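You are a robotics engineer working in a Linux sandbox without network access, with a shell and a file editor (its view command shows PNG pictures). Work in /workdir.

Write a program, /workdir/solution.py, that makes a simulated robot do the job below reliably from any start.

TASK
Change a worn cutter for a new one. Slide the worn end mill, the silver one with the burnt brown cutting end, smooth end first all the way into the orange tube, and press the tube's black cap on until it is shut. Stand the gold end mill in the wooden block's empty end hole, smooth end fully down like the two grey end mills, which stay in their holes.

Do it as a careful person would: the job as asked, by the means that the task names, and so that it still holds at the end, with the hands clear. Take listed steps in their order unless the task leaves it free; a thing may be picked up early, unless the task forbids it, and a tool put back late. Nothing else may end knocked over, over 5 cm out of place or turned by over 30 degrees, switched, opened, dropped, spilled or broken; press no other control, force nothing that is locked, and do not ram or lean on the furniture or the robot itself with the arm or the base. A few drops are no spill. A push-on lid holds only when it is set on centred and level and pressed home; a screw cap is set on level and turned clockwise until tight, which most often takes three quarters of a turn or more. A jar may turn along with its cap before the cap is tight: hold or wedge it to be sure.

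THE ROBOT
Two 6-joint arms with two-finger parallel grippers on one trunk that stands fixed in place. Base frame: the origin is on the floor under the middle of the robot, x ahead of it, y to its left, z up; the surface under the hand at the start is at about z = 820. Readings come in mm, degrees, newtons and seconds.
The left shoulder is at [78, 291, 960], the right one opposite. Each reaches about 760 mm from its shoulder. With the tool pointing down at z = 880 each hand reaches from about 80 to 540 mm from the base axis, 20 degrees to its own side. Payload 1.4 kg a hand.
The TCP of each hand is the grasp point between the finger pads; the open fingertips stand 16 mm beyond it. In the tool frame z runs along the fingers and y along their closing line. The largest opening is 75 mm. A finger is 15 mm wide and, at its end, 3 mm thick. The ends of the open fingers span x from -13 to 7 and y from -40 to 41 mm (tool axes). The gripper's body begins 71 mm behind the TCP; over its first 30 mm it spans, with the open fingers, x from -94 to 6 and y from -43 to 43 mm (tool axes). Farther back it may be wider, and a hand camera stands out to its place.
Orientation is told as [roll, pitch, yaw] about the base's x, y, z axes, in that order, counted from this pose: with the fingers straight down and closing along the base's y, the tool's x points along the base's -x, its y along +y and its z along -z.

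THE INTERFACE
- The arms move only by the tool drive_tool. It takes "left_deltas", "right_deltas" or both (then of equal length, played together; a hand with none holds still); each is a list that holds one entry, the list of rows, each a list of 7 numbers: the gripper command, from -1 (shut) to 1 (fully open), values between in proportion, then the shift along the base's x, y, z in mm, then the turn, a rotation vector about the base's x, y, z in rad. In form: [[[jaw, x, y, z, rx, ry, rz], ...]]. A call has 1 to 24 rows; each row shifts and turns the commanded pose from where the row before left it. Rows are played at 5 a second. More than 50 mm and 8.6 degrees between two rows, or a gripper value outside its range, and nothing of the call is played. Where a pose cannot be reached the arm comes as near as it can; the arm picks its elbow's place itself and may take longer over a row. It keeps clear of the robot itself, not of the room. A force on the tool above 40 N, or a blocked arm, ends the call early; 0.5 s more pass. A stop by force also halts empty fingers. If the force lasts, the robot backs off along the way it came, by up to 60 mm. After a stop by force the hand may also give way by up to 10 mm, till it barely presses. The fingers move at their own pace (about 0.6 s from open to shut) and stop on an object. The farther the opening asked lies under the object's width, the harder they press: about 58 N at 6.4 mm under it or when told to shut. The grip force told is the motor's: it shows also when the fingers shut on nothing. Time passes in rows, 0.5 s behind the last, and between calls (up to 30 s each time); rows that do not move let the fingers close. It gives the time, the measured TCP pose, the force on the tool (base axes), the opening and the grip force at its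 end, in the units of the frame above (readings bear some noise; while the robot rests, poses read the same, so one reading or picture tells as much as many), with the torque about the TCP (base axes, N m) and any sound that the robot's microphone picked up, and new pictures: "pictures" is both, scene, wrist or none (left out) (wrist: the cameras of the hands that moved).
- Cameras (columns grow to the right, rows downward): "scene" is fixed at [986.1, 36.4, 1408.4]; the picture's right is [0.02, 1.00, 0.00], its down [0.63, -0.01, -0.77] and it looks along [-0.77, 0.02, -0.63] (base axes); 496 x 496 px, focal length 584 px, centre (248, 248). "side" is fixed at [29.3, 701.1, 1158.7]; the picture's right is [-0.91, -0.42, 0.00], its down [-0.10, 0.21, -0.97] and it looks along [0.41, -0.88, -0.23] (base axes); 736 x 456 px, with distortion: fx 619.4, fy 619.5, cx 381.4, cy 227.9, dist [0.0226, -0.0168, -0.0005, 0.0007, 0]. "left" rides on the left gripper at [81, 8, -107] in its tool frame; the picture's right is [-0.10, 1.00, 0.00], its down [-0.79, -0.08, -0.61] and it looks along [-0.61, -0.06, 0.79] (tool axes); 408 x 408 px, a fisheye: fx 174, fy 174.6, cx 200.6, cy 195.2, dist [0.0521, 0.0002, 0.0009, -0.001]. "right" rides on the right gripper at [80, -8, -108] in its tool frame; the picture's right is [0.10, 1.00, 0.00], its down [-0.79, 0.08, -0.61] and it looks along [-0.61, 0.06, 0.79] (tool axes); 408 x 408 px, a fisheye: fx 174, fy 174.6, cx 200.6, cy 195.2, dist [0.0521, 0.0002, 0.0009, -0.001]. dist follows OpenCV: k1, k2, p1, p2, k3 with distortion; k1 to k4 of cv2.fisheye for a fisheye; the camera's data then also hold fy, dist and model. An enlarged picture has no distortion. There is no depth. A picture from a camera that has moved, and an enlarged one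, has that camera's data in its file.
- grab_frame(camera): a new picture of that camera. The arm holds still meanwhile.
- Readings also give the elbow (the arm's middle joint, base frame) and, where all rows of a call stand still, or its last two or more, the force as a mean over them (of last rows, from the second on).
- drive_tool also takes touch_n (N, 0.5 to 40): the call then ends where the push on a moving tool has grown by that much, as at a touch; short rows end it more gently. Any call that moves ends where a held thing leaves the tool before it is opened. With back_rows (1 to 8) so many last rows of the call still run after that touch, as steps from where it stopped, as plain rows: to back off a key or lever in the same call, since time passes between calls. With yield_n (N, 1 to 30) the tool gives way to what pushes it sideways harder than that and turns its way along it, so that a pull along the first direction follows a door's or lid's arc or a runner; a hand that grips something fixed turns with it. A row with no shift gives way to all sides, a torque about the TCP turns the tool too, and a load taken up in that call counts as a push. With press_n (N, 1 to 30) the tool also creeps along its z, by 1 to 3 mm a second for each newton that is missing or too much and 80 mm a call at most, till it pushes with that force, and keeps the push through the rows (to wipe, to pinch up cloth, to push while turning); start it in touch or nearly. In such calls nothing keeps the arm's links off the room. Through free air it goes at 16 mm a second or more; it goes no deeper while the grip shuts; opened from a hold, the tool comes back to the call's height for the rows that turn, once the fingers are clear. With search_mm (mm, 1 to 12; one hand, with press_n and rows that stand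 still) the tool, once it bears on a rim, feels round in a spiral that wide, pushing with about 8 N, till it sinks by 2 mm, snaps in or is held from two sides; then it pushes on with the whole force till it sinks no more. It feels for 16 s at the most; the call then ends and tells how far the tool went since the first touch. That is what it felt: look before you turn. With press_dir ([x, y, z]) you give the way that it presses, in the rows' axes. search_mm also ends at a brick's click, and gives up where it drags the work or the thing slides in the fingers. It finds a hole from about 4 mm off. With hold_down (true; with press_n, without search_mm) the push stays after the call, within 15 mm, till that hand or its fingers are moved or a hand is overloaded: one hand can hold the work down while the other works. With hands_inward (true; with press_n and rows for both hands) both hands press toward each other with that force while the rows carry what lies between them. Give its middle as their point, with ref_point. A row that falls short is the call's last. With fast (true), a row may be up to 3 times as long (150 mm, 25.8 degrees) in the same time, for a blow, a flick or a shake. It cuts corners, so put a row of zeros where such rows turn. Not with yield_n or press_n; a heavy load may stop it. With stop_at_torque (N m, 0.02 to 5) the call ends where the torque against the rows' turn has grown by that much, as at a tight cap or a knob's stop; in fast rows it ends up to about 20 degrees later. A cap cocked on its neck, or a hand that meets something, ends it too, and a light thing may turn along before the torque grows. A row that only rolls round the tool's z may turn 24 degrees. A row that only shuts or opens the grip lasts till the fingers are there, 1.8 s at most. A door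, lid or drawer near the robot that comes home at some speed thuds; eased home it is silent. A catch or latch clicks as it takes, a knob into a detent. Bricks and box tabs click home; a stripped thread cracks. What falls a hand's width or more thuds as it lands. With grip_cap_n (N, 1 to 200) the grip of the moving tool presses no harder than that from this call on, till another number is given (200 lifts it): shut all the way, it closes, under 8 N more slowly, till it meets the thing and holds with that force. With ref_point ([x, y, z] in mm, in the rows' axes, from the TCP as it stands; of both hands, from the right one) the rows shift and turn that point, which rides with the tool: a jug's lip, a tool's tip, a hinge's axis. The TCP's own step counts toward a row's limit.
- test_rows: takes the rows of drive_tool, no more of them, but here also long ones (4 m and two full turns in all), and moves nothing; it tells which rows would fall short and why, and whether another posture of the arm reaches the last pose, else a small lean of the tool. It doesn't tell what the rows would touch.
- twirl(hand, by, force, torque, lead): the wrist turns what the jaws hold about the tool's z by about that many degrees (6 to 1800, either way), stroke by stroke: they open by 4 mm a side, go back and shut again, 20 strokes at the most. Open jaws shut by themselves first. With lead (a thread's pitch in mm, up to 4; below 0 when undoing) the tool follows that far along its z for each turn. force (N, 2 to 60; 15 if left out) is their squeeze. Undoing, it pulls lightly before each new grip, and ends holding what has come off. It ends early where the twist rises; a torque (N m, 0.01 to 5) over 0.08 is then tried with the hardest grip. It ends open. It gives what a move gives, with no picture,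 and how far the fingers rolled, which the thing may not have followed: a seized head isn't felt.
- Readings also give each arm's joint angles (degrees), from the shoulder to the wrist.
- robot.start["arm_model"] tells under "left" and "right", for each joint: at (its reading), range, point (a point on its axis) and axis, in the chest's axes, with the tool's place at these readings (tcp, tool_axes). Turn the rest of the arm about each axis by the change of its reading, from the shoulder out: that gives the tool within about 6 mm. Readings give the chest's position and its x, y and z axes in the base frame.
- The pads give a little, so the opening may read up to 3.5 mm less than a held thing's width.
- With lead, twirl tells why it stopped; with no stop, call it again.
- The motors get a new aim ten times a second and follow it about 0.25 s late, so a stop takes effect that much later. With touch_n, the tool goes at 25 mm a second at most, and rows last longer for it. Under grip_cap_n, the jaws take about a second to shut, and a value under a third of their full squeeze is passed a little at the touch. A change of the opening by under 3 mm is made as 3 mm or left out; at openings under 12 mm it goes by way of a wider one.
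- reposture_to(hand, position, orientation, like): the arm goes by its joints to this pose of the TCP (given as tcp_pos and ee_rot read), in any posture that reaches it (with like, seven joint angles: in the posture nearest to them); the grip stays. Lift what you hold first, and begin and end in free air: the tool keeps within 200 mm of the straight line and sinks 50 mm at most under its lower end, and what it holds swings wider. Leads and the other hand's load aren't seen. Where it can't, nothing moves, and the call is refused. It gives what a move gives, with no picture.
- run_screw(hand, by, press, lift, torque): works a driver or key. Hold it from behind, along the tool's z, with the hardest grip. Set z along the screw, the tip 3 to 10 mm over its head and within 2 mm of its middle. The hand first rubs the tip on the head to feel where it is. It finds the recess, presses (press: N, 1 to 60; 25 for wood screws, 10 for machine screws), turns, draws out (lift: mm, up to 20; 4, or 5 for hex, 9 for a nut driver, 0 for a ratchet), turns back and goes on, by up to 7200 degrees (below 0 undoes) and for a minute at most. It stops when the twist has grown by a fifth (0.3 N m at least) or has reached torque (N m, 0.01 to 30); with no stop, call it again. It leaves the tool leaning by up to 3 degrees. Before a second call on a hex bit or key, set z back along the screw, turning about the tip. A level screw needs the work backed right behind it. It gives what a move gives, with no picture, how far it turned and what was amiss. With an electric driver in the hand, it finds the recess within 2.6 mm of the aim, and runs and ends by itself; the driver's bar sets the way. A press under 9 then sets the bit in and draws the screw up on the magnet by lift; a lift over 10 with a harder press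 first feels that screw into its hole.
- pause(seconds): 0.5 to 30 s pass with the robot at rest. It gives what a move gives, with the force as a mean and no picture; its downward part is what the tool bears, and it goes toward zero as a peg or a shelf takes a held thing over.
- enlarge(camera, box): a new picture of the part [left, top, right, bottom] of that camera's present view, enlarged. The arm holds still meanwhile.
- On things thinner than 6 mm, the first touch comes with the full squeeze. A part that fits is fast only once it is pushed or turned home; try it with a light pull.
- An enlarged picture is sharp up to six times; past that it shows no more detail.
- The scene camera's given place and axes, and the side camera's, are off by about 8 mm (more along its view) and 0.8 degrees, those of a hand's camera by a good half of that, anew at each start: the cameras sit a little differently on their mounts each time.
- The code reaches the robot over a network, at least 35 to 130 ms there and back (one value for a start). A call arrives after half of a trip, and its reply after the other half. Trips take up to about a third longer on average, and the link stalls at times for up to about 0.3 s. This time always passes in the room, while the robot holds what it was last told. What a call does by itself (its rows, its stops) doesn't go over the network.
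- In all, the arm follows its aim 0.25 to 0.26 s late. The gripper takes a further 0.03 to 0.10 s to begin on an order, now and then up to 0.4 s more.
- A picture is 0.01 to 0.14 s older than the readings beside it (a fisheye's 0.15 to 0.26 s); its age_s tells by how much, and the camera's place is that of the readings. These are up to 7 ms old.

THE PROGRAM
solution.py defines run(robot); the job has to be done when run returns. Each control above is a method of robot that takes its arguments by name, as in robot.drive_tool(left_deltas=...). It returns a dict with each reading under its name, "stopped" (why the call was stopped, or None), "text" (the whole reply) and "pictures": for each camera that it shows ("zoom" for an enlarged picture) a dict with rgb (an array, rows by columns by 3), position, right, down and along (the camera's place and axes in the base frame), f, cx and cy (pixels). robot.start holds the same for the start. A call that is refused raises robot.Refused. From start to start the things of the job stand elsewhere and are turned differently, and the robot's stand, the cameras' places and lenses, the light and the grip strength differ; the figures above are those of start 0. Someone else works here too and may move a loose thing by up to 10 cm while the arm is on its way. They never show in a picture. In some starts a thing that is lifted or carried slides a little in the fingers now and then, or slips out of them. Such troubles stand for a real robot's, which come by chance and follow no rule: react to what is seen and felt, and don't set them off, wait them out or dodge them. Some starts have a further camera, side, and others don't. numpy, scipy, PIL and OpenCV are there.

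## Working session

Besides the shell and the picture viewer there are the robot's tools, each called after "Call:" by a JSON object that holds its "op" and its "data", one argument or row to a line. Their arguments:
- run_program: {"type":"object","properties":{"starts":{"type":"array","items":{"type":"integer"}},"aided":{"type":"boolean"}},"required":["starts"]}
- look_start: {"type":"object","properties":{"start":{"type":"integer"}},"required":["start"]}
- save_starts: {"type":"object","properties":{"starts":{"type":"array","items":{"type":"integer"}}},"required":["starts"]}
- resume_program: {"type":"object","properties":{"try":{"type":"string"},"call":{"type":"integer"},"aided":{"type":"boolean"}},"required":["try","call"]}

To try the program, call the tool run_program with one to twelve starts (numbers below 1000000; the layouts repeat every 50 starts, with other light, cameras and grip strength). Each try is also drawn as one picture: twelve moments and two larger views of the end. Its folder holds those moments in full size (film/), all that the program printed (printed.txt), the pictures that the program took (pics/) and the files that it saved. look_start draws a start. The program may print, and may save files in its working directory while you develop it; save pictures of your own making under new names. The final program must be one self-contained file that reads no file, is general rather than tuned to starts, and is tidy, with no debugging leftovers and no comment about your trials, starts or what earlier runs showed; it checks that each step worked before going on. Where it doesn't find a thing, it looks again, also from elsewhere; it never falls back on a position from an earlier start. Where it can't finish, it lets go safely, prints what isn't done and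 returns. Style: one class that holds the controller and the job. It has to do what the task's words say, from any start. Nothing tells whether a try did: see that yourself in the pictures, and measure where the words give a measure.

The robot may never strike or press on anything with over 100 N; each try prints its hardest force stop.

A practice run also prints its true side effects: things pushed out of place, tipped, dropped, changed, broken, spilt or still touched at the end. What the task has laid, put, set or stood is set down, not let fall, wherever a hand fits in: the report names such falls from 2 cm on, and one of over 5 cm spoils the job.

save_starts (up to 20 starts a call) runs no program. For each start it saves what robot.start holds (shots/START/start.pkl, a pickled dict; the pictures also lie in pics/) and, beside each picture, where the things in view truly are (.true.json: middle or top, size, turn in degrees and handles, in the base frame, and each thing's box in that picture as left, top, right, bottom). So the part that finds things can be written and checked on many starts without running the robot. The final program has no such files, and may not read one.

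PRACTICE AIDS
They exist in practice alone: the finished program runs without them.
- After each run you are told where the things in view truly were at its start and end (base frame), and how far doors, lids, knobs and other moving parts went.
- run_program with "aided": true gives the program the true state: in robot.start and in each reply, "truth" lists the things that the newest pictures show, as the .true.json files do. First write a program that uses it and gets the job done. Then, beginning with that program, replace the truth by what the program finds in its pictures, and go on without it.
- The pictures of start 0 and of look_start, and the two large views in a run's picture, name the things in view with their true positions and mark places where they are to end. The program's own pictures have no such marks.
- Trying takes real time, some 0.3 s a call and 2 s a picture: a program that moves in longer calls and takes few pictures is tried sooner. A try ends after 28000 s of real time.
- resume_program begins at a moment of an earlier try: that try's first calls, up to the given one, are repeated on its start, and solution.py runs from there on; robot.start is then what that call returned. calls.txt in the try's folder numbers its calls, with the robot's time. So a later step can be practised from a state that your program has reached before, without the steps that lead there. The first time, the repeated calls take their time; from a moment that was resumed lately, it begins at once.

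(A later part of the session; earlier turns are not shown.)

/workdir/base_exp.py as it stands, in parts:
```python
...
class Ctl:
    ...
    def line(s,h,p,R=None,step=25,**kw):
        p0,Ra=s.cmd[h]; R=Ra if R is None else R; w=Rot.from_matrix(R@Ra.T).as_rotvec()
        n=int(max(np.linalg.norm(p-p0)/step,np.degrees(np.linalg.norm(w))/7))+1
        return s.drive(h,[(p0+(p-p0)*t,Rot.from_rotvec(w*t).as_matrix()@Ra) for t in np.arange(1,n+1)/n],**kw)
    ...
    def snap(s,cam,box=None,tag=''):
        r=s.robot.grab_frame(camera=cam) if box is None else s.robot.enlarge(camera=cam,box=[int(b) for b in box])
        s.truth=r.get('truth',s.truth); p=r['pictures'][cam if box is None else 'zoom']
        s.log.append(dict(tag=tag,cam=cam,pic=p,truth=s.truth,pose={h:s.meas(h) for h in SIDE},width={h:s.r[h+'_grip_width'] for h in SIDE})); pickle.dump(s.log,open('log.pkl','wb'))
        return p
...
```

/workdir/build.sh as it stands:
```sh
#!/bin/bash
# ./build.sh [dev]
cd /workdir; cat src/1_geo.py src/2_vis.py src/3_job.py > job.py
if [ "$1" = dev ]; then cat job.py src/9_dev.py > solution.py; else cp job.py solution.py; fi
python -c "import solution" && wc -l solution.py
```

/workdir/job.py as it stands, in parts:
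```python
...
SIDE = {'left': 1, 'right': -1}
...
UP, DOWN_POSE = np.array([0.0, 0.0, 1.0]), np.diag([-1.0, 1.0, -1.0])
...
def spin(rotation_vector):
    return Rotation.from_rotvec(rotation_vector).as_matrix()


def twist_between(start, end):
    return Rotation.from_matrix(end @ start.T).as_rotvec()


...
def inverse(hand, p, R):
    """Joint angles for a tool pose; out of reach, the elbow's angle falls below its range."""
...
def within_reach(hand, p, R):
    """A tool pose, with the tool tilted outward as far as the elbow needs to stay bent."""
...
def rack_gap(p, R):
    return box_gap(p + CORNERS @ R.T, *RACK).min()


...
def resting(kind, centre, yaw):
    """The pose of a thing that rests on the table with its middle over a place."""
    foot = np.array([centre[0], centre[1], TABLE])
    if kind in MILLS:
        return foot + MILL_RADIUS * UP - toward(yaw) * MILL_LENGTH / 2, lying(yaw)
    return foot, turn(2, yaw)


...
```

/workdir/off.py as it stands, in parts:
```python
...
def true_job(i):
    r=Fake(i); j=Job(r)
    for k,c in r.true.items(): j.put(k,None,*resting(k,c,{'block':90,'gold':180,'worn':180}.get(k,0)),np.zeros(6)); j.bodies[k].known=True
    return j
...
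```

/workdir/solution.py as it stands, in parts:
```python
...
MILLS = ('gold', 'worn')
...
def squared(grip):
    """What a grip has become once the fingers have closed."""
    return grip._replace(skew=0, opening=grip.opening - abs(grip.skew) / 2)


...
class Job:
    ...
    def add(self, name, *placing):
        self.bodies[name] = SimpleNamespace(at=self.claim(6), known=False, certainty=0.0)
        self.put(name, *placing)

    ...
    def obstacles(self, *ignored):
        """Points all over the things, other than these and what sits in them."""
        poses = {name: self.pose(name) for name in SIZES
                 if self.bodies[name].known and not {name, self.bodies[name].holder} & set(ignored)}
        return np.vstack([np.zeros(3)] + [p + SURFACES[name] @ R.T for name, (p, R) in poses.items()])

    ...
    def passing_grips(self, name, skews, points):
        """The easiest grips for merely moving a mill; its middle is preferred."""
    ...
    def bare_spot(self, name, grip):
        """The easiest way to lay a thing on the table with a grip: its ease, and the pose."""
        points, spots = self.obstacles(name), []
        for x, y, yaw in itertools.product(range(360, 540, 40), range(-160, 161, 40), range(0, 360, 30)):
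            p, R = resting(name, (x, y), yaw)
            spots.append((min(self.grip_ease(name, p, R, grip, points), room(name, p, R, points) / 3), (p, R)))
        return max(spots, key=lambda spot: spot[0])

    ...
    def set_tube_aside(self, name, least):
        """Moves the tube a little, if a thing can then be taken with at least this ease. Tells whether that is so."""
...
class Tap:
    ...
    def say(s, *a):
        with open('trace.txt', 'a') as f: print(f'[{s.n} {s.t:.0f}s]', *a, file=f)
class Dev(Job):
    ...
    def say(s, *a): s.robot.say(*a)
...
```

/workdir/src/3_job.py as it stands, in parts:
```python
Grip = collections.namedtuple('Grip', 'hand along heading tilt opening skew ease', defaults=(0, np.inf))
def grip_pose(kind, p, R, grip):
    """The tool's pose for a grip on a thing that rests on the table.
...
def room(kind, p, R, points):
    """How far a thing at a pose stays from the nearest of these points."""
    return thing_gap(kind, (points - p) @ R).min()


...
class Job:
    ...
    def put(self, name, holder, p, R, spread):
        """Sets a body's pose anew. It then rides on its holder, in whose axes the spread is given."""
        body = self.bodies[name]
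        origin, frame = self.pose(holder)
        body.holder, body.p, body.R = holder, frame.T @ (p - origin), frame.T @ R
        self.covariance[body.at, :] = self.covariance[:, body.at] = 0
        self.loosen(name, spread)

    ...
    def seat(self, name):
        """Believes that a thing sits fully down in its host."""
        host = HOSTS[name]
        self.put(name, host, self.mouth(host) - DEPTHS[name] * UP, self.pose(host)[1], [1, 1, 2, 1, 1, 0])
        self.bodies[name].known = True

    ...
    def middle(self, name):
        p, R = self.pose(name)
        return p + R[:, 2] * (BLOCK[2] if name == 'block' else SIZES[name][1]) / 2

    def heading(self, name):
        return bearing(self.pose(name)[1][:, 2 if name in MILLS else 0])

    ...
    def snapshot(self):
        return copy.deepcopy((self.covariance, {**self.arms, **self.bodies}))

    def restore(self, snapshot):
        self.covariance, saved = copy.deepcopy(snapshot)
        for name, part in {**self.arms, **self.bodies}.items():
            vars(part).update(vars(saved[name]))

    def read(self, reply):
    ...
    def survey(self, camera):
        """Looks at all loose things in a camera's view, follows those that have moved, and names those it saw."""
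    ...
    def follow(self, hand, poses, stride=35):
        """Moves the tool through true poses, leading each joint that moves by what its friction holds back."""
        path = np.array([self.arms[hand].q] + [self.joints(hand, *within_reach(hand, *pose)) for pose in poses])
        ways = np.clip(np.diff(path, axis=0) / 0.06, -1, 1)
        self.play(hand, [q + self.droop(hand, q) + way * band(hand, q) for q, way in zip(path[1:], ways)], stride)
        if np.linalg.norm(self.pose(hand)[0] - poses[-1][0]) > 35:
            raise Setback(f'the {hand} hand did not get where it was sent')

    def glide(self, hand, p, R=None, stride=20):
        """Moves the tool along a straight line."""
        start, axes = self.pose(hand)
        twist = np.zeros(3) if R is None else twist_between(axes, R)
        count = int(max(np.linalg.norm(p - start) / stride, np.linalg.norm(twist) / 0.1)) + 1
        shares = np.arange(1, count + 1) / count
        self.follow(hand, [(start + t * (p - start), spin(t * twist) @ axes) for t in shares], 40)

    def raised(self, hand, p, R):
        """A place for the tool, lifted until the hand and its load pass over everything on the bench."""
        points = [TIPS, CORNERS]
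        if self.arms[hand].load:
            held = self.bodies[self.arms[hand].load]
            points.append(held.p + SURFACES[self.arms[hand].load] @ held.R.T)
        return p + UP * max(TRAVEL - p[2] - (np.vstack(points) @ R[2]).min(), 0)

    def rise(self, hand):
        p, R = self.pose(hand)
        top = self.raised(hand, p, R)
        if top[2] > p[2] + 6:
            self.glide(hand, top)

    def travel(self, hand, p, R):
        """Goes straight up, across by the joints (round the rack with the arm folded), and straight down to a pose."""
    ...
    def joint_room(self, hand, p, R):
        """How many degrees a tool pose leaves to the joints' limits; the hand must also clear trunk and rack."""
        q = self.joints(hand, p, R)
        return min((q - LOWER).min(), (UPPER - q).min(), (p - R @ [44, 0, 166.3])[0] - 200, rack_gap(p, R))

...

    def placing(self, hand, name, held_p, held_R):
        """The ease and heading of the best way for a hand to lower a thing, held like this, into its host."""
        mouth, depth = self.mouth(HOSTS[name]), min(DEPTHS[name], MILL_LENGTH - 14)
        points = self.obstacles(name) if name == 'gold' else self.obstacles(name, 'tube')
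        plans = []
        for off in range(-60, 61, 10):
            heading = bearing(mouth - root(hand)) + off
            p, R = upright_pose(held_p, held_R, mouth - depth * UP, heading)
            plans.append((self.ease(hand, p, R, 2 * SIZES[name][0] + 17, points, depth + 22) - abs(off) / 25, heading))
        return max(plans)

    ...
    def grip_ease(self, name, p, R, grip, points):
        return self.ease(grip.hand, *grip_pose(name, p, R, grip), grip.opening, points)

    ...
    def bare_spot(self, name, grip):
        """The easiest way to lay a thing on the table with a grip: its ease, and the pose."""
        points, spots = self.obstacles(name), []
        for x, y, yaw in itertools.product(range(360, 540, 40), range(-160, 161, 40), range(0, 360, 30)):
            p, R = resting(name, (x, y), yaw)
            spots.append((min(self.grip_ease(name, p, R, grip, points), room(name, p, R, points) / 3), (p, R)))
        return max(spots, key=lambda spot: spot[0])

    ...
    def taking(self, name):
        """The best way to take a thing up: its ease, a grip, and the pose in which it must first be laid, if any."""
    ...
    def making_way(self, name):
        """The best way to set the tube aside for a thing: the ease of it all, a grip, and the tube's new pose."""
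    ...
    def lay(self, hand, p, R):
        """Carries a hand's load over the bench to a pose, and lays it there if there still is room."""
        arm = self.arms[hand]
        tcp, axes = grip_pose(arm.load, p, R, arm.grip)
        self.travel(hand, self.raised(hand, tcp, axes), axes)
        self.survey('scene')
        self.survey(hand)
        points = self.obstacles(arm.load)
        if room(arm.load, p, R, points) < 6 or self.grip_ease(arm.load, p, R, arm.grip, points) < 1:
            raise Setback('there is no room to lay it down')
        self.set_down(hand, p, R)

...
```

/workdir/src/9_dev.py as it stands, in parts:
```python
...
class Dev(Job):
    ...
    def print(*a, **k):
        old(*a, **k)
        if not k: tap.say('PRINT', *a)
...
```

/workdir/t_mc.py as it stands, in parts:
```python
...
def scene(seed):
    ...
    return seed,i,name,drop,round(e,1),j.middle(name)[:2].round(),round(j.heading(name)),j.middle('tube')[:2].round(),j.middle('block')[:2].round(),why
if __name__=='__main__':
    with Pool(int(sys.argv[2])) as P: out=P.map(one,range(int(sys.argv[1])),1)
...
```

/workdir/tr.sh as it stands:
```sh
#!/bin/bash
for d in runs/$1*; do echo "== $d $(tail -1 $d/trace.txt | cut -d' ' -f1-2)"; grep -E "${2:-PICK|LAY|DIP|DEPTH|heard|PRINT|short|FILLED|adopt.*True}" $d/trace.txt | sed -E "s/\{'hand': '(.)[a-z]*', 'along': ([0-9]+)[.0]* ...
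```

```bash
cd /workdir && python - <<'E'
s=open('src/3_job.py').read()
def rep(a,b,n=1):
    global s
    assert s.count(a)==n,(s.count(a),a)
    s=s.replace(a,b)
rep('''            spots.append((min(self.grip_ease(name, p, R, grip, points), room(name, p, R, points) / 3), (p, R)))
''','''            ease = min(self.grip_ease(name, p, R, grip, points), room(name, p, R, points) / 3, 12)
            spots.append((ease - np.hypot(*(self.middle(name)[:2] - (x, y))) / 100, (p, R)))
''')
open('src/3_job.py','w').write(s)
E
./build.sh dev; cat > t_mc4.py <<'E'
from t_mc import *
def sim(seed):
    j,name,drop,i=scene(seed); log=[]; c=j.middle(name)[:2].round(); h=round(j.heading(name))
    for _ in range(6):
        e,g,pose=j.taking(name)
        if e<3:
            e2,g2,p2=j.making_way(name)
            if e2>=max(e+2,2): j.bodies['tube'].p=p2[0]; log.append(f'T{e2:.0f}'); continue
        if e<0: return seed,False,c,h,log
        log.append(f'{"G" if pose is None else "S" if g.skew else "L"}{e:.0f}')
        if pose is None: return seed,True,c,h,log
        j.put(name,None,*pose,np.zeros(6))
    return seed,False,c,h,log
if __name__=='__main__':
    seeds=[s for s in range(int(sys.argv[1]),int(sys.argv[2])) if s%2 or s%10==0]
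    with Pool(2) as P: out=P.map(sim,seeds,1)
    print(len(out),'fail',sum(not o[1] for o in out),'steps',np.bincount([len(o[4]) for o in out]))
    for o in out:
        if not o[1] or len(o[4])>2 or min(int(x[1:]) for x in o[4])<4: print(*o)
E
export OMP_NUM_THREADS=1; time timeout 575 python t_mc4.py 0 1400 | cut -c1-120 | head -60
```

```text
1727 solution.py
840 fail 1 steps [  1 119 676  42   2]
51 True [558.  96.] 80 ['S9', 'L9', 'G9']
91 True [617. -24.] 105 ['S5', 'L7', 'G8']
101 True [562.  71.] -162 ['T8', 'L8', 'G12']
135 True [493.  25.] -5 ['T11', 'L11', 'G12']
175 True [629. 136.] 16 ['S8', 'L7', 'G8']
199 True [640. 142.] 48 ['S8', 'L8', 'G8']
217 True [612.  64.] -171 ['S4', 'L8', 'G8']
251 True [585. 281.] 134 ['S8', 'L9', 'G8']
261 True [516.  -0.] 164 ['T8', 'L8', 'G12']
275 True [599. -27.] 161 ['T7', 'S7', 'L9', 'G8']
279 True [562. 176.] 64 ['L10', 'L7', 'G8']
299 True [565. 110.] -101 ['S12', 'L9', 'G8']
323 False [633.  80.] -93 []
455 True [637. 221.] 1 ['L8', 'L8', 'G8']
475 True [640. 159.] -28 ['L8', 'L8', 'G8']
563 True [633. -14.] -108 ['S5', 'L9', 'G8']
591 True [481. 197.] -25 ['L4', 'L11', 'G12']
611 True [457. 259.] 18 ['S11', 'L8', 'G8']
623 True [586.  92.] 65 ['S7', 'L7', 'G8']
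639 True [575. 225.] -89 ['S8', 'L9', 'G8']
641 True [563.   6.] -170 ['T8', 'L8', 'G8']
697 True [606.  55.] -170 ['T7', 'S7', 'G8']
715 True [575.  35.] 76 ['S9', 'L9', 'G9']
723 True [585. 213.] -76 ['S8', 'L8', 'G8']
725 True [495. 235.] -163 ['L6', 'L11', 'G12']
727 True [616. 261.] 140 ['S8', 'L9', 'G8']
759 True [538.  50.] -130 ['T8', 'S8', 'L7', 'G8']
879 True [594.  60.] 24 ['S8', 'L6', 'G7']
939 True [629.  60.] 68 ['S4', 'L9', 'G8']
1023 True [624.  27.] -91 ['S1', 'L12', 'G12']
1051 True [569. 178.] 68 ['S8', 'L9', 'G8']
1071 True [573. 280.] -17 ['S5', 'L8', 'G8']
1075 True [658. 207.] 93 ['S4', 'L9', 'G8']
1083 True [574. 191.] 32 ['L11', 'L7', 'G7']
1115 True [406. 232.] 3 ['L11', 'L10', 'G11']
1143 True [553. 119.] 76 ['S12', 'L11', 'G12']
1163 True [531.  -2.] 160 ['T9', 'L9', 'G12']
1211 True [606. 242.] 69 ['S11', 'L10', 'G11']
1267 True [595. 177.] -119 ['S11', 'L11', 'G12']
1277 True [640.  68.] -157 ['S4', 'L8', 'G8']
1323 True [525.  79.] 59 ['S4', 'L11', 'G11']
1347 True [584.  67.] -166 ['S10', 'L11', 'G12']
1371 True [595. 126.] -112 ['S8', 'L8', 'G7']
1375 True [621.  87.] 8 ['L8', 'L8', 'G8']
1387 True [582. 168.] 65 ['S8', 'L8', 'G8']
real	4m19.089s
user	8m30.474s
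sys	0m0.609s
```

```bash
cd /workdir && cat > src/9_fault2.py <<'E'
_Dev = Dev
class Dev(_Dev):
    done = set()
    def fetch(s, name):
        if name != 'cap' and name not in s.done and (name == 'gold' or int(abs(s.robot.start['left_tcp_pos'][0]) * 10) % 2):
            s.done.add(name); s.say('FORCE TUBE'); s.set_tube_aside(name, 2)
        s.skew_due = name in MILLS and (name, 'skew') not in s.done
        s.done.add((name, 'skew'))
        return super().fetch(name)
    skew_due = False
    def taking(s, name):
        if s.skew_due:
            s.skew_due = False
            grip = s.passing_grips(name, (-45, 45) if name == 'gold' else (-25, 25, 45), s.obstacles(name))[0]
            ease, pose = s.bare_spot(name, squared(grip))
            if min(ease, grip.ease) > 3: return min(ease, grip.ease), grip, pose
        return super().taking(name)
E
./build.sh dev; cat src/9_fault2.py >> solution.py; python -c "import solution"
```

```text
1727 solution.py
```

Call:
{"op": "run_program", "data": {
  "starts": [200,203,209,214,222,226],
  "aided": true
}}

```text
start 200: the program crashed; ended at 799 s after 432 calls; force stops 0; side effects: none; picture: runs/036_start200/film.png
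truly, at the start (base frame, mm): worn 12 mm end mill middle [344.0, 100.0, 826.0], turned -90.0 degrees; tube top [487.0, 61.0, 824.0], turned -115.0 degrees; end mill tube middle [487.0, 61.0, 866.0], turned -115.0 degrees; 12 mm end mill middle [458.0, 150.0, 826.0], turned -90.0 degrees; fourth block hole top [620.0, 63.0, 828.0], turned -90.0 degrees; collet middle [626.0, -244.0, 844.0], turned -90.0 degrees; collet middle [626.0, -192.0, 844.0], turned -90.0 degrees; tube cap middle [360.0, 10.0, 829.0], turned -90.0 degrees; collet middle [626.0, -140.0, 844.0], turned -90.0 degrees; collet tray middle [650.0, -190.0, 829.0], turned -88.0 degrees; measure button middle [625.0, -485.0, 901.0], slid to -0.0 (shut 0.0, open 4.0); tool holder middle [362.0, 503.0, 1087.0], turned -90.0 degrees; collet middle [676.0, -140.0, 844.0], turned -90.0 degrees; runout button middle [625.0, -540.0, 901.0], slid to -0.0 (shut 0.0, open 4.0); tool holder middle [449.0, 511.0, 1082.0], turned -90.0 degrees; cool button middle [625.0, -595.0, 901.0], slid to -0.0 (shut 0.0, open 4.0)
truly, at the end (base frame, mm): worn 12 mm end mill middle [558.0, 76.0, 865.0], turned 170.0 degrees; tube top [559.0, 75.0, 824.0], turned -115.0 degrees; end mill tube middle [559.0, 75.0, 866.0], turned -115.0 degrees; 12 mm end mill middle [620.0, 62.0, 869.0], turned 138.0 degrees; fourth block hole top [620.0, 63.0, 828.0], turned -90.0 degrees; tool holder middle [362.0, 503.0, 1087.0], turned -90.0 degrees; collet nut middle [620.0, 320.0, 927.0], turned -90.0 degrees
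truly, parts that move: measure button slides from 0 (shut) to 4 (open) mm: -0 at the start, -0 to -0 on the way, -0 at the end; runout button slides from 0 (shut) to 4 (open) mm: -0 at the start, -0 to -0 on the way, -0 at the end; cool button slides from 0 (shut) to 4 (open) mm: -0 at the start, -0 to -0 on the way, -0 at the end; bench scale tare button slides from 0 (shut) to 2 (open) mm: -0 at the start, -0 to -0 on the way, -0 at the end; main switch turns from 0 (shut) to 90 (open) degrees: 90 at the start, 90 to 90 on the way, 90 at the end; clamp switch turns from 0 (shut) to 90 (open) degrees: 0 at the start, 0 to 0 on the way, 0 at the end
Setback: the fingers have lost the worn.
Setback: the fingers have lost the worn.
Setback: the fingers have lost the worn.
Setback: the fingers have lost the worn.
Done.
Traceback (most recent call last):
  File "solution.py", line 1726, in run
    pickle.dump(dict(start=tap.start, log=tap.log, moves=Dev.moves, fits=Dev.fits), open('log.pkl', 'wb'))
    ~~~~~~~~~~~^^^^^^^^^^^^^^^^^^^^^^^^^^^^^^^^^^^^^^^^^^^^^^^^^^^^^^^^^^^^^^^^^^^^^^^^^^^^^^^^^^^^^^^^^^^
_pickle.PicklingError: Can't pickle <class '<run_path>.Grip'>: import of module '<run_path>' failed

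start 203: the program crashed; ended at 807 s after 439 calls; force stops 0; side effects: none; picture: runs/036_start203/film.png
truly, at the start (base frame, mm): worn 12 mm end mill middle [344.0, 100.0, 826.0], turned -90.0 degrees; tube top [398.0, -117.0, 824.0], turned -130.0 degrees; end mill tube middle [398.0, -117.0, 866.0], turned -130.0 degrees; 12 mm end mill middle [459.0, 150.0, 826.0], turned -90.0 degrees; fourth block hole top [620.0, 63.0, 828.0], turned -90.0 degrees; tool holder middle [362.0, 503.0, 1087.0], turned -90.0 degrees; tool holder middle [449.0, 511.0, 1082.0], turned -90.0 degrees; tube cap middle [360.0, 10.0, 829.0], turned -90.0 degrees; tool holder middle [554.0, 517.0, 1090.0], turned -90.0 degrees; collet middle [626.0, -140.0, 844.0], turned -90.0 degrees; collet middle [626.0, -192.0, 844.0], turned -90.0 degrees; collet middle [626.0, -244.0, 844.0], turned -90.0 degrees; collet tray middle [650.0, -190.0, 829.0], turned -88.0 degrees; collet middle [676.0, -140.0, 844.0], turned -90.0 degrees; 12 mm end mill middle [620.0, 101.0, 869.0], turned -50.0 degrees
truly, at the end (base frame, mm): worn 12 mm end mill middle [468.0, -100.0, 865.0], turned 130.0 degrees; tube top [470.0, -100.0, 824.0], turned -129.0 degrees; end mill tube middle [470.0, -100.0, 866.0], turned -129.0 degrees; 12 mm end mill middle [619.0, 64.0, 869.0], turned 131.0 degrees; fourth block hole top [620.0, 63.0, 828.0], turned -90.0 degrees; tool holder middle [362.0, 503.0, 1087.0], turned -90.0 degrees; tool holder middle [449.0, 511.0, 1082.0], turned -90.0 degrees; tool holder middle [554.0, 517.0, 1090.0], turned -90.0 degrees; tube cap middle [470.0, -100.0, 906.0], turned -107.0 degrees
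truly, parts that move: bench scale tare button slides from 0 (shut) to 2 (open) mm: -0 at the start, -0 to -0 on the way, -0 at the end; main switch turns from 0 (shut) to 90 (open) degrees: 90 at the start, 90 to 90 on the way, 90 at the end; clamp switch turns from 0 (shut) to 90 (open) degrees: 0 at the start, 0 to 0 on the way, 0 at the end
Setback: the fingers have lost the gold.
Setback: the fingers have lost the gold.
Done.
Traceback (most recent call last):
  File "solution.py", line 1726, in run
    pickle.dump(dict(start=tap.start, log=tap.log, moves=Dev.moves, fits=Dev.fits), open('log.pkl', 'wb'))
    ~~~~~~~~~~~^^^^^^^^^^^^^^^^^^^^^^^^^^^^^^^^^^^^^^^^^^^^^^^^^^^^^^^^^^^^^^^^^^^^^^^^^^^^^^^^^^^^^^^^^^^
_pickle.PicklingError: Can't pickle <class '<run_path>.Grip'>: import of module '<run_path>' failed

start 209: the program crashed; ended at 530 s after 303 calls; force stops 0; side effects: none; picture: runs/036_start209/film.png
truly, at the start (base frame, mm): worn 12 mm end mill middle [394.0, 50.0, 826.0], turned -90.0 degrees; tube top [549.0, 25.0, 824.0], turned 135.0 degrees; end mill tube middle [549.0, 25.0, 866.0], turned 135.0 degrees; 12 mm end mill middle [509.0, 100.0, 826.0], turned -90.0 degrees; fourth block hole top [670.0, 13.0, 828.0], turned -90.0 degrees; tube cap middle [410.0, -40.0, 829.0], turned -90.0 degrees; tool holder middle [412.0, 453.0, 1087.0], turned -90.0 degrees; tool holder middle [499.0, 461.0, 1082.0], turned -90.0 degrees; 12 mm end mill middle [670.0, 127.0, 869.0], turned -90.0 degrees; collet nut middle [670.0, 270.0, 927.0], turned -90.0 degrees; 12 mm end mill middle [670.0, 51.0, 869.0], turned -50.0 degrees; end mill block middle [670.0, 70.0, 838.0], turned -90.0 degrees; collet chuck middle [670.0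, 270.0, 882.0], turned -90.0 degrees; tool holder middle [604.0, 467.0, 1090.0], turned -90.0 degrees
truly, at the end (base frame, mm): worn 12 mm end mill middle [547.0, -17.0, 865.0], turned 49.0 degrees; tube top [549.0, -16.0, 824.0], turned 136.0 degrees; end mill tube middle [548.0, -16.0, 866.0], turned 136.0 degrees; 12 mm end mill middle [671.0, 13.0, 869.0], turned 60.0 degrees; fourth block hole top [670.0, 13.0, 828.0], turned -90.0 degrees; tool holder middle [412.0, 453.0, 1087.0], turned -90.0 degrees; tool holder middle [499.0, 461.0, 1082.0], turned -90.0 degrees
truly, parts that move: bench scale tare button slides from 0 (shut) to 2 (open) mm: -0 at the start, -0 to -0 on the way, -0 at the end; measure button slides from 0 (shut) to 4 (open) mm: -0 at the start, -0 to -0 on the way, -0 at the end
Done.
Traceback (most recent call last):
  File "solution.py", line 1726, in run
    pickle.dump(dict(start=tap.start, log=tap.log, moves=Dev.moves, fits=Dev.fits), open('log.pkl', 'wb'))
    ~~~~~~~~~~~^^^^^^^^^^^^^^^^^^^^^^^^^^^^^^^^^^^^^^^^^^^^^^^^^^^^^^^^^^^^^^^^^^^^^^^^^^^^^^^^^^^^^^^^^^^
_pickle.PicklingError: Can't pickle <class '<run_path>.Grip'>: import of module '<run_path>' failed

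start 214: the program crashed; ended at 694 s after 385 calls; force stops 0; side effects: none; picture: runs/036_start214/film.png
truly, at the start (base frame, mm): worn 12 mm end mill middle [343.0, 0.0, 826.0], turned -90.0 degrees; tube top [477.0, -17.0, 824.0], turned 21.0 degrees; end mill tube middle [477.0, -17.0, 866.0], turned 21.0 degrees; 12 mm end mill middle [459.0, 50.0, 826.0], turned -90.0 degrees; fourth block hole top [620.0, -37.0, 828.0], turned -90.0 degrees; tube cap middle [360.0, -90.0, 829.0], turned -90.0 degrees; tool holder middle [362.0, 403.0, 1087.0], turned -90.0 degrees; tool holder middle [449.0, 411.0, 1082.0], turned -90.0 degrees; collet middle [626.0, -240.0, 844.0], turned -90.0 degrees; 12 mm end mill middle [620.0, 77.0, 869.0], turned -90.0 degrees; collet nut middle [620.0, 220.0, 927.0], turned -90.0 degrees; 12 mm end mill middle [620.0, 1.0, 869.0], turned -50.0 degrees; collet middle [626.0, -292.0, 844.0], turned -90.0 degrees; end mill block middle [620.0, 20.0, 838.0], turned -90.0 degrees; collet chuck middle [620.0, 220.0, 882.0], turned -90.0 degrees; collet middle [626.0, -344.0, 844.0], turned -90.0 degrees
truly, at the end (base frame, mm): worn 12 mm end mill middle [500.0, -49.0, 865.0], turned 51.0 degrees; tube top [498.0, -50.0, 824.0], turned 21.0 degrees; end mill tube middle [498.0, -49.0, 866.0], turned 21.0 degrees; 12 mm end mill middle [620.0, -37.0, 869.0], turned 130.0 degrees; fourth block hole top [620.0, -37.0, 828.0], turned -90.0 degrees; tool holder middle [362.0, 403.0, 1087.0], turned -90.0 degrees; tool holder middle [449.0, 411.0, 1082.0], turned -90.0 degrees; tool holder middle [554.0, 417.0, 1090.0], turned -90.0 degrees
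truly, parts that move: bench scale tare button slides from 0 (shut) to 2 (open) mm: -0 at the start, -0 to -0 on the way, -0 at the end; measure button slides from 0 (shut) to 4 (open) mm: -0 at the start, -0 to -0 on the way, -0 at the end
Setback: the fingers have lost the worn.
Setback: the fingers have lost the gold.
Done.
Traceback (most recent call last):
  File "solution.py", line 1726, in run
    pickle.dump(dict(start=tap.start, log=tap.log, moves=Dev.moves, fits=Dev.fits), open('log.pkl', 'wb'))
    ~~~~~~~~~~~^^^^^^^^^^^^^^^^^^^^^^^^^^^^^^^^^^^^^^^^^^^^^^^^^^^^^^^^^^^^^^^^^^^^^^^^^^^^^^^^^^^^^^^^^^^
_pickle.PicklingError: Can't pickle <class '<run_path>.Grip'>: import of module '<run_path>' failed

start 222: the program crashed; ended at 688 s after 354 calls; force stops 0; side effects: none; picture: runs/036_start222/film.png
truly, at the start (base frame, mm): worn 12 mm end mill middle [444.0, 50.0, 826.0], turned -90.0 degrees; tube top [545.0, 29.0, 824.0], turned 62.0 degrees; end mill tube middle [545.0, 29.0, 866.0], turned 62.0 degrees; 12 mm end mill middle [559.0, 100.0, 826.0], turned -90.0 degrees; fourth block hole top [720.0, 13.0, 828.0], turned -90.0 degrees; tube cap middle [460.0, -40.0, 829.0], turned -90.0 degrees; tool holder middle [462.0, 453.0, 1087.0], turned -90.0 degrees
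truly, at the end (base frame, mm): worn 12 mm end mill middle [546.0, -11.0, 865.0], turned -74.0 degrees; tube top [546.0, -12.0, 824.0], turned 61.0 degrees; end mill tube middle [546.0, -12.0, 866.0], turned 61.0 degrees; 12 mm end mill middle [719.0, 14.0, 869.0], turned 61.0 degrees; fourth block hole top [720.0, 13.0, 828.0], turned -90.0 degrees; tool holder middle [462.0, 453.0, 1087.0], turned -90.0 degrees; tool holder middle [549.0, 461.0, 1082.0], turned -90.0 degrees
truly, parts that move: bench scale tare button slides from 0 (shut) to 2 (open) mm: -0 at the start, -0 to -0 on the way, -0 at the end
Setback: the left hand did not get where it was sent.
Done.
Traceback (most recent call last):
  File "solution.py", line 1726, in run
    pickle.dump(dict(start=tap.start, log=tap.log, moves=Dev.moves, fits=Dev.fits), open('log.pkl', 'wb'))
    ~~~~~~~~~~~^^^^^^^^^^^^^^^^^^^^^^^^^^^^^^^^^^^^^^^^^^^^^^^^^^^^^^^^^^^^^^^^^^^^^^^^^^^^^^^^^^^^^^^^^^^
_pickle.PicklingError: Can't pickle <class '<run_path>.Grip'>: import of module '<run_path>' failed

start 226: the program crashed; ended at 567 s after 326 calls; force stops 0; side effects: none; picture: runs/036_start226/film.png
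truly, at the start (base frame, mm): worn 12 mm end mill middle [444.0, 50.0, 826.0], turned -90.0 degrees; tube top [564.0, -56.0, 824.0], turned 152.0 degrees; end mill tube middle [564.0, -56.0, 866.0], turned 152.0 degrees; 12 mm end mill middle [558.0, 100.0, 826.0], turned -90.0 degrees; fourth block hole top [720.0, 13.0, 828.0], turned -90.0 degrees; tool holder middle [462.0, 453.0, 1087.0], turned -90.0 degrees; tube cap middle [460.0, -40.0, 829.0], turned -90.0 degrees; tool holder middle [549.0, 461.0, 1082.0], turned -90.0 degrees; tool holder middle [654.0, 467.0, 1090.0], turned -90.0 degrees
truly, at the end (base frame, mm): worn 12 mm end mill middle [542.0, -60.0, 865.0], turned 133.0 degrees; tube top [544.0, -60.0, 824.0], turned 151.0 degrees; end mill tube middle [544.0, -60.0, 866.0], turned 151.0 degrees; 12 mm end mill middle [720.0, 14.0, 869.0], turned 52.0 degrees; fourth block hole top [720.0, 13.0, 828.0], turned -90.0 degrees; tool holder middle [462.0, 453.0, 1087.0], turned -90.0 degrees; tool holder middle [549.0, 461.0, 1082.0], turned -90.0 degrees
truly, parts that move: bench scale tare button slides from 0 (shut) to 2 (open) mm: -0 at the start, -0 to -0 on the way, -0 at the end
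Done.
Traceback (most recent call last):
  File "solution.py", line 1726, in run
    pickle.dump(dict(start=tap.start, log=tap.log, moves=Dev.moves, fits=Dev.fits), open('log.pkl', 'wb'))
    ~~~~~~~~~~~^^^^^^^^^^^^^^^^^^^^^^^^^^^^^^^^^^^^^^^^^^^^^^^^^^^^^^^^^^^^^^^^^^^^^^^^^^^^^^^^^^^^^^^^^^^
_pickle.PicklingError: Can't pickle <class '<run_path>.Grip'>: import of module '<run_path>' failed
```

```bash
cd /workdir && python - <<'E'
d=open('src/9_dev.py').read()
d=d.replace("        pickle.dump(dict(","        for f in Dev.fits:\n            for snap in f[3:5]:\n                for h in SIDE: snap[1][h].grip = None\n        pickle.dump(dict(")
open('src/9_dev.py','w').write(d)
E
./tr.sh 036 'PICK|picked|LAY|FORCE|PRINT|DEPTH|heard' 60 | sed -E 's/\[[0-9]+\] //g; s/ picked//g' | cut -c1-1500; grep -B14 -A6 "did not get where" runs/036_start222/trace.txt | cut -c1-170
```

```text
== runs/036_start200 [432 799s]
FORCE TUBE;PICK tube l 77 -20 36 0 e15.2;picked True 23.2;PICK worn l 42 180 12 25 e14.0;picked True 11.0;LAY [360. 78.5 826. ] 90;['heard: thud', 'stopped in row 4 (left hand): the held thing left the tool; the commanded pose is now th;PRINT Setback: the fingers have lost the worn.;PICK worn l 42 180 12 0 e15.2;picked True 11.0;LAY [432.6 55.3 826. ] 150;PICK worn r 80 0 -30 0 e15.2;picked True 11.0;PRINT Setback: the fingers have lost the worn.;PICK worn r 80 0 -30 0 e15.2;picked True 11.0;PRINT Setback: the fingers have lost the worn.;PICK worn r 80 0 -30 0 e15.2;picked True 11.0;PRINT Setback: the fingers have lost the worn.;PICK worn r 80 0 -30 0 e15.2;picked True 11.0;PICK cap l 0 -45 28 0 e12.5;picked True 30.8;['heard: snap'];DEPTH cap 14.69 [ 0.2 0.1 77.3] 0.2;FORCE TUBE;PICK tube l 77 20 36 0 e14.6;picked True 31.0;PICK gold l 42 180 34 -45 e13.0;picked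 True 10.5;LAY [440. 118.5 826. ] 90;PICK gold l 42 180 22 0 e15.1;picked True 10.5;LAY [438.4 110.9 826. ] 165;PICK gold r 75 0 -20 0 e12.7;picked True 11.0;DEPTH gold 27.09 [-57.4 -0.6 8.9] 0.6;PRINT Done.;
== runs/036_start203 [439 807s]
FORCE TUBE;PICK tube r 77 20 36 0 e15.2;picked True 22.4;PICK worn l 42 180 12 25 e14.0;picked True 10.8;LAY [395.9 59.2 826. ] 150;PICK worn r 80 0 -20 0 e14.9;picked True 10.8;PICK cap r 0 45 20 0 e14.6;picked True 30.8;['heard: snap'];DEPTH cap 14.55 [-0. -0.1 77.5] 0.1;FORCE TUBE;PICK tube r 77 20 36 0 e15.2;picked True 30.8;PICK gold l 42 180 22 -45 e13.0;picked True 10.8;LAY [480. 118.5 826. ] 90;PICK gold l 42 180 34 0 e15.1;picked True 10.5;LAY [474. 107.3 826. ] 165;['heard: thud', 'stopped in row 4 (left hand): the held thing left the tool; the commanded pose is now t;PRINT Setback: the fingers have lost the gold.;PICK gold r 75 0 -25 0 e12.6;picked True 10.8;PRINT Setback: the fingers have lost the gold.;PICK gold r 75 0 -30 0 e11.6;picked True 10.8;DEPTH gold 26.84 [-56.5 0.8 9.2] 0.4;PRINT Done.;
== runs/036_start209 [303 530s]
PICK worn l 42 180 22 25 e14.0;picked False 38.1;PICK worn r 12 180 22 0 e12.0;picked True 10.9;LAY [472.6 -31.4 826. ] 150;PICK worn r 80 0 -30 0 e15.2;picked True 10.9;PICK cap l 0 -45 36 0 e11.6;picked True 30.7;['heard: snap'];DEPTH cap 14.47 [-0. -0. 77.5] 0.3;FORCE TUBE;PICK tube l 77 -40 36 0 e14.9;picked True 30.7;PICK gold l 42 180 34 -45 e13.0;picked True 10.6;LAY [520. 38.5 826. ] 90;PICK gold l 75 0 -20 0 e7.5;picked True 10.9;DEPTH gold 26.78 [-56.8 -1.3 9.2] 0.6;PRINT Done.;
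== runs/036_start214 [385 694s]
PICK worn l 42 180 34 25 e14.0;picked True 10.6;LAY [360. -41.5 826. ] 90;PICK worn l 42 180 22 0 e14.9;picked True 10.6;LAY [351.7 -35.6 826. ] 75;PRINT Setback: the fingers have lost the worn.;PICK worn l 42 180 34 0 e14.7;picked True 10.6;LAY [403.6 -19.3 826. ] 150;PICK worn r 80 0 -30 0 e14.9;picked True 11.0;PICK cap r 0 30 20 0 e13.0;picked True 30.8;['heard: snap'];DEPTH cap 14.43 [ 0.2 -0.1 77.6] 0.4;FORCE TUBE;PICK tube r 77 20 36 0 e15.2;picked True 30.8;PICK gold l 42 180 34 -45 e13.0;picked True 10.6;LAY [440. -1.5 826. ] 90;PICK gold l 42 180 34 0 e15.2;picked True 10.6;LAY [474.5 20. 826. ] 150;PICK gold r 75 0 -20 0 e12.6;PRINT Setback: the fingers have lost the gold.;PICK gold r 75 0 -20 0 e12.6;picked True 11.0;DEPTH gold 26.29 [-57.3 0.1 9.7] 0.6;PRINT Done.;
== runs/036_start222 [354 688s]
PICK worn l 42 180 34 25 e14.0;picked False 38.0;PICK worn r 80 0 -30 0 e14.9;picked True 10.8;PICK cap l 0 -30 36 0 e11.6;picked True 30.8;['heard: snap'];DEPTH cap 14.65 [-0. 0.1 77.3] 0.3;FORCE TUBE;PICK tube l 77 -40 36 0 e14.7;picked True 30.8;PICK gold l 42 180 34 -45 e12.8;picked True 10.8;LAY [520. 78.5 826. ] 90;PRINT Setback: the left hand did not get where it was sent.;LAY [520. 78.5 826. ] 90;PICK gold l 75 0 -20 0 e7.2;picked True 11.0;DEPTH gold 27.21 [-56.3 0.3 8.8] 0.4;PRINT Done.;
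== runs/036_start226 [326 567s]
FORCE TUBE;PICK tube r 77 0 36 0 e14.8;picked True 22.3;PICK worn l 42 180 34 25 e14.0;picked True 10.7;LAY [475.9 19.3 826. ] 150;PICK worn r 80 0 -20 0 e15.0;picked True 10.9;PICK cap r 0 30 36 0 e11.4;picked True 30.9;['heard: snap'];DEPTH cap 14.48 [-0.2 -0. 77.5] 0.4;FORCE TUBE;PICK tube r 77 40 36 0 e14.6;picked True 30.9;PICK gold l 42 180 34 -45 e12.9;picked True 10.7;LAY [520. 38.5 826. ] 90;PICK gold l 75 0 -20 0 e5.5;picked True 10.9;DEPTH gold 26.6 [-56. -0.1 9.4] 0.5;PRINT Done.;
[260 513s]  survey left tube[ 1.7  8.6 -0. ] block[ 1.6 10.8 -0.1]
[261 513s]  survey scene tube[ 1.6  8.2 -0. ] block[ 1.6 10.9 -0.1] gold[ 0.1  8.7 -0.1]
[261 513s] PICK gold l 42 180 34 -45 e12.8
[263 517s]  survey scene tube[1.6 8.1 0. ] block[ 1.6 10.9 -0.1] gold[ 0.1  8.7 -0.1]
[264 517s]  survey left tube[ 1.3  8.2 -0. ] block[ 1.4 11.2 -0.1] gold[-0.1  9.  -0.1]
[265 520s]   glide left [558.4 109.  867.2] err [ 5.2  4.5 -3.4]
[268 530s]   settle 3 err [3.4 0.9 2.2] sag [0.57, -1.41, 1.98, -0.68, 0.29, 0.78]
[269 530s]  inspect left gold[-1.   9.4 -0.1] cert 1.42
[270 533s]   glide left [557.5 109.4 838.7] err [-0.1  0.3 -0.2]
[271 533s]  inspect left gold[-1.5  9.2 -0.1] cert 2.00
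[273 538s]   glide left [560.3 109.1 854.5] err [-0.5  1.1 -3.2]
[273 538s]  picked True 10.8
[273 538s] LAY [520.   78.5 826. ] 90
[274 540s]   glide left [559.8 110.3 970. ] err [ 1.2  0.4 -1.9]
[275 544s] PRINT Setback: the left hand did not get where it was sent.
[275 544s] CLEAR
[276 544s]  survey scene tube[ 1.3  8.1 -0. ] block[ 1.4 11.2 -0.1]
[276 544s] LAY [520.   78.5 826. ] 90
[278 546s]  survey scene tube[ 1.3  8.1 -0. ] block[ 1.4 11.2 -0.1]
[279 546s]  survey left block[ 1.4 11.1 -0.1]
[280 549s]   glide left [520.  120.5 857.2] err [ 5.9  0.1 -3.4]
```

```bash
cd /workdir && grep -A12 "PICK worn l 42 180 .. 25" runs/036_start209/trace.txt runs/036_start222/trace.txt -h | cut -c1-150; sed -n 274,279p runs/036_start222/calls.txt | cut -c1-400; ls runs/036_start222
```

```text
[38 70s] PICK worn l 42 180 22 25 e14.0
[41 78s]  survey scene cap[ 5.  -1.3  0. ] tube[ 7.1 -1.4  0. ] block[ 8.5 -2.7 -0. ] gold[ 7.4 -0.9  0. ] worn[ 5.6 -0.7 -0. ]
[42 78s]  survey left cap[ 6.1 -2.5  0. ] block[ 9.7 -4.2 -0. ] gold[ 8.7 -1.7  0. ] worn[ 6.8 -1.4 -0. ]
[43 81s]   glide left [400.3  48.6 867.5] err [ 0.5  0.8 -0.5]
[44 85s]   settle 1 err [ 0.9  0.8 -0.2] sag [0.0, 0.0, 0.0, 0.0, 0.0, 0.0]
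[45 85s]   fit FAILED left worn 72
[45 85s]  inspect left 
[46 87s]   glide left [401.1  49.4 967.5] err [-1.   0.6 -4.1]
[47 87s]   fit FAILED scene cap 52
[47 87s]   fit FAILED scene cap 52
[47 87s]   fit FAILED scene cap 52
[47 87s]   fit FAILED scene cap 52
[47 87s]   fit FAILED scene cap 52
--
[38 72s] PICK worn l 42 180 34 25 e14.0
[41 81s]  survey scene tube[-1.3 -1.9  0. ] block[ 0.5 -1.4  0. ] gold[-0.7 -1.5 -0. ] worn[-1.5 -1.  -0. ]
[42 81s]  survey left cap[-2.3 -1.   0. ] tube[-1.5 -1.1  0.1] block[-0. -1.  0.] gold[-1.4 -0.8 -0. ] worn[-2.2 -0.5 -0. ]
[43 84s]   glide left [441.3  49.5 867.2] err [-0.4 -0.2 -2.9]
[45 90s]   settle 2 err [-0.5  0.6 -0.8] sag [0.04, -0.2, 0.03, -0.01, 0.11, 0.08]
[46 90s]   fit FAILED left worn 72
[46 90s]  inspect left 
[47 93s]   glide left [440.9  50.1 967.2] err [-0.2  0.3 -1.1]
[48 93s]   adopt scene worn True [441.9  49.5 826. ] -> [449.4 138.9 826. ] 171
[49 93s]  inspect scene worn[-1.2  0.2 -0. ]
[49 93s]  survey scene tube[-1.6 -1.2  0.1] block[ 0.1 -0.9  0. ] gold[-1.2 -0.9 -0. ] worn[-1.2  0.2 -0. ]
[49 93s]  picked False 38.0
[49 93s] PICK worn r 80 0 -30 0 e14.9
274 540.0 s drive_tool
275 543.6 s drive_tool
276 543.7 s grab_frame
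277 546.3 s drive_tool
278 546.4 s grab_frame
279 546.8 s grab_frame
calls.txt
film
film.png
log.pkl
pics
printed.txt
solution.py
trace.txt
```

```bash
cd /workdir && grep -A22 "PICK worn l 42 180 .. 25" runs/036_start209/trace.txt | tail -9 | cut -c1-150; cat > t_x.py <<'E'
from off import *
j=true_job(22); j.seat('worn'); j.seat('cap')
g=Grip('left',42,180,34,26)
p,R=resting('gold',(520,120),90); tcp,axes=grip_pose('gold',p,R,g)
for dz in(0,35,80,130,140): 
    P=tcp+dz*UP; pw,Rw=within_reach('left',P,axes); print(dz,inverse('left',P,axes),inverse('left',pw,Rw),round(j.joint_room('left',pw,Rw),1),round(rack_gap(pw,Rw),1))
E
python t_x.py
```

```text
[48 87s]  inspect scene cap[ 5.7 -2.9  0. ]
[48 87s]   adopt scene worn True [400.8  48.6 826. ] -> [436.3 -57.3 826. ] 174
[49 87s]  inspect scene worn[ 6.7 -3.6  0. ]
[49 87s]  survey scene tube[ 8.3 -3.   0. ] block[ 9.8 -4.7 -0. ] gold[ 8.8 -2.1  0. ] cap[ 5.6 -3.2  0. ] worn[ 6.7 -3.6  0. ]
[49 87s]  picked False 38.1
[49 87s] PICK worn r 12 180 22 0 e12.0
[54 105s]  survey scene cap[ 5.5 -3.   0. ] tube[ 8.2 -3.   0. ] block[ 9.8 -4.7 -0. ] worn[ 6.6 -3.6  0. ]
[55 105s]  survey right cap[ 5.2 -2.8 -0. ] tube[ 8.4 -3.1  0. ] gold[ 8.5 -2.   0. ] worn[ 6.4 -3.4 -0. ]
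[56 108s]   glide right [465.9 -55.9 867.5] err [-3.2 -2.3 -2.9]
0 [ 15.   48.8  69.   52.3  57.3 -72.1] [ 15.   48.8  69.   52.3  57.3 -72.1] 35.7 66.7
35 [ 15.   47.1  64.   59.   57.3 -72.1] [ 15.   47.1  64.   59.   57.3 -72.1] 29.0 66.7
80 [ 15.   46.5  54.8  68.8  57.3 -72.1] [ 15.   46.5  54.8  68.8  57.3 -72.1] 19.2 66.7
130 [ 15.   49.9  37.2  83.   57.3 -72.1] [ 15.   49.9  37.2  83.   57.3 -72.1] 5.0 66.7
140 [ 15.   51.9  31.1  87.1  57.3 -72.1] [ 14.9  47.1  40.1  80.9  57.1 -72.2] 7.1 66.0
```

```bash
cd /workdir && python - <<'E'
import glob,re,collections
C=collections.Counter()
for f in sorted(glob.glob('runs/03[2456]*/trace.txt')):
    L=open(f).read().split('\n'); phase=''; 
    for i,l in enumerate(L):
        if ' PICK ' in l: phase='pick'; z=0
        if 'picked True' in l: phase='to host'
        if ' LAY ' in l: phase='lay'
        if 'MEASURE' in l: phase='hover'
        if ' DIP ' in l: phase='in'
        if 'lost the' in l:
            thud=any('thud' in x for x in L[i-3:i+4]); C[phase,thud]+=1
for k in sorted(C): print(k,C[k])
E
```

```text
('lay', False) 15
('lay', True) 5
('pick', False) 5
('to host', False) 11
('to host', True) 1
```

```bash
cd /workdir && python - <<'E'
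s=open('src/3_job.py').read()
def rep(a,b,n=1):
    global s
    assert s.count(a)==n,(s.count(a),a)
    s=s.replace(a,b)
rep('''    def glide(self, hand, p, R=None, stride=20):
        """Moves the tool along a straight line."""
        start, axes = self.pose(hand)
        twist = np.zeros(3) if R is None else twist_between(axes, R)
        count = int(max(np.linalg.norm(p - start) / stride, np.linalg.norm(twist) / 0.1)) + 1
        shares = np.arange(1, count + 1) / count
        self.follow(hand, [(start + t * (p - start), spin(t * twist) @ axes) for t in shares], 40)
''','''    def line(self, hand, p, R, stride=20):
        """The tool's poses along a straight line to a pose."""
        start, axes = self.pose(hand)
        twist = twist_between(axes, R)
        count = int(max(np.linalg.norm(p - start) / stride, np.linalg.norm(twist) / 0.1)) + 1
        return [(start + t * (p - start), spin(t * twist) @ axes) for t in np.arange(1, count + 1) / count]

    def glide(self, hand, p, R, stride=20):
        self.follow(hand, self.line(hand, p, R, stride), 40)
''')
rep("            self.glide(hand, top)\n","            self.glide(hand, top, R)\n")
rep('''    def placing(self, hand, name, held_p, held_R):''','''    def way_clear(self, hand, p, R):
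        """Whether a hand and its load can go straight to a pose with room to spare."""
        arm = self.arms[hand]
        held, points = self.bodies[arm.load], self.obstacles(arm.load)
        return all(self.ease(hand, tcp, axes, arm.width, points) > 8 and
                   room(arm.load, tcp + axes @ held.p, axes @ held.R, points) > 15
                   for tcp, axes in self.line(hand, p, R))

    def placing(self, hand, name, held_p, held_R):''')
rep('''        """Carries a hand's load over the bench to a pose, and lays it there if there still is room."""
        arm = self.arms[hand]
        tcp, axes = grip_pose(arm.load, p, R, arm.grip)
        self.travel(hand, self.raised(hand, tcp, axes), axes)
        self.survey('scene')
        self.survey(hand)
''','''        """Carries a hand's load to a pose, low if the way is clear, and lays it there if there still is room."""
        arm = self.arms[hand]
        tcp, axes = grip_pose(arm.load, p, R, arm.grip)
        if not self.way_clear(hand, tcp + 20 * UP, axes):
            self.travel(hand, self.raised(hand, tcp, axes), axes)
        self.survey('scene')
        self.survey(hand)
''')
open('src/3_job.py','w').write(s)
E
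./build.sh dev; grep -n "glide(" src/3_job.py | cut -c1-130; cat > t_x.py <<'E'
from off import *
for i in range(30):
    j=true_job(i); out=[]
    for name in('worn','gold'):
        e,g,pose=j.taking(name)
        if pose:
            sv=j.snapshot(); tcp,axes=grip_pose(name,*j.pose(name),g); arm=j.arms[g.hand]; arm.q=inverse(g.hand,tcp,axes); j.put(name,g.hand,*j.pose(name),np.zeros(6)); arm.q=inverse(g.hand,tcp+15*UP,axes); arm.load=name; arm.width=11; arm.grip=g
            t,a=grip_pose(name,*pose,g); pts=j.obstacles(name); h=j.bodies[name]
            L=j.line(g.hand,t+20*UP,a)
            out.append(f"{name} {j.way_clear(g.hand,t+20*UP,a)} e{min(j.ease(g.hand,p,R,11,pts) for p,R in L):.0f} r{min(room(name,p+R@h.p,R@h.R,pts) for p,R in L):.0f}")
            j.restore(sv)
        j.seat('worn'); j.seat('cap')
    print(i,out,end='; ' if i%2==0 else '\n')
E
OMP_NUM_THREADS=1 python t_x.py
```

```text
1741 solution.py
575:    def glide(self, hand, p, R, stride=20):
590:            self.glide(hand, top, R)
605:            self.glide(hand, p, R)
801:                self.glide(hand, p + height * UP, R)
819:        self.glide(hand, self.pose(hand)[0] + 15 * UP, R, 5)
836:        self.glide(hand, p + 1.5 * UP, R, 5)
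838:            self.glide(hand, p - 0.5 * UP, R, 5)
857:        self.glide(hand, tcp + 20 * UP, axes)
864:        self.glide(hand, tcp + 25 * UP, axes, 6)
1004:                self.glide(hand, p, R)
1033:                self.glide(hand, *self.hover_pose(hand, name, heading, 14), 4)
1047:        self.glide(hand, p + 25 * UP, R, 5)
1061:            self.glide(hand, *upright_pose(held.p, held.R, self.mouth(host) - depth * UP, heading), 4)
1109:        self.glide(hand, top + UP - R @ TIPS[0], R, 2)
1111:        self.glide(hand, top + 25 * UP - R @ TIPS[0], R, 5)
1131:            self.glide(hand, *folded(hand, bearing(self.pose(hand)[0] - root(hand))), stride=30)
0 ['gold True e15 r27']; 1 ['worn True e15 r46', 'gold True e15 r74']
2 ['worn True e12 r28', 'gold True e15 r74']; 3 ['gold True e15 r104']
4 ['worn True e9 r28', 'gold False e-50 r74']; 5 ['worn True e9 r28', 'gold False e-50 r74']
6 ['worn True e15 r28', 'gold False e-50 r65']; 7 ['worn True e15 r28', 'gold True e15 r62']
8 ['worn True e15 r28', 'gold True e15 r75']; 9 ['worn True e15 r28', 'gold True e15 r44']
10 ['worn True e15 r28', 'gold True e15 r109']; 11 ['worn True e14 r29', 'gold True e15 r98']
12 ['worn True e9 r28', 'gold False e-50 r74']; 13 ['worn False e14 r5', 'gold True e14 r80']
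14 ['worn True e15 r32', 'gold True e15 r31']; 15 ['gold True e15 r77']
16 ['gold True e15 r80']; 17 ['gold True e13 r31']
18 ['worn True e15 r28', 'gold True e15 r93']; 19 ['worn True e15 r29', 'gold True e15 r100']
20 ['worn True e14 r28', 'gold True e12 r75']; 21 ['worn True e12 r28', 'gold True e15 r74']
22 ['worn True e14 r28', 'gold False e6 r15']; 23 ['worn False e10 r7', 'gold True e14 r80']
24 ['worn True e15 r28', 'gold True e15 r75']; 25 ['worn True e13 r28', 'gold True e12 r75']
26 ['worn True e9 r28', 'gold False e-53 r75']; 27 ['gold True e15 r80']
28 ['gold True e15 r80']; 29 ['gold True e15 r80']
```

```bash
cd /workdir && python - <<'E'
s=open('src/3_job.py').read()
a='''        if not self.way_clear(hand, tcp + 20 * UP, axes):
            self.travel(hand, self.raised(hand, tcp, axes), axes)
'''
b='''        if self.way_clear(hand, tcp + 20 * UP, axes):
            self.glide(hand, tcp + 20 * UP, axes)
        else:
            self.travel(hand, self.raised(hand, tcp, axes), axes)
'''
assert s.count(a)==1
open('src/3_job.py','w').write(s.replace(a,b))
E
./build.sh dev
```

```text
1743 solution.py
```

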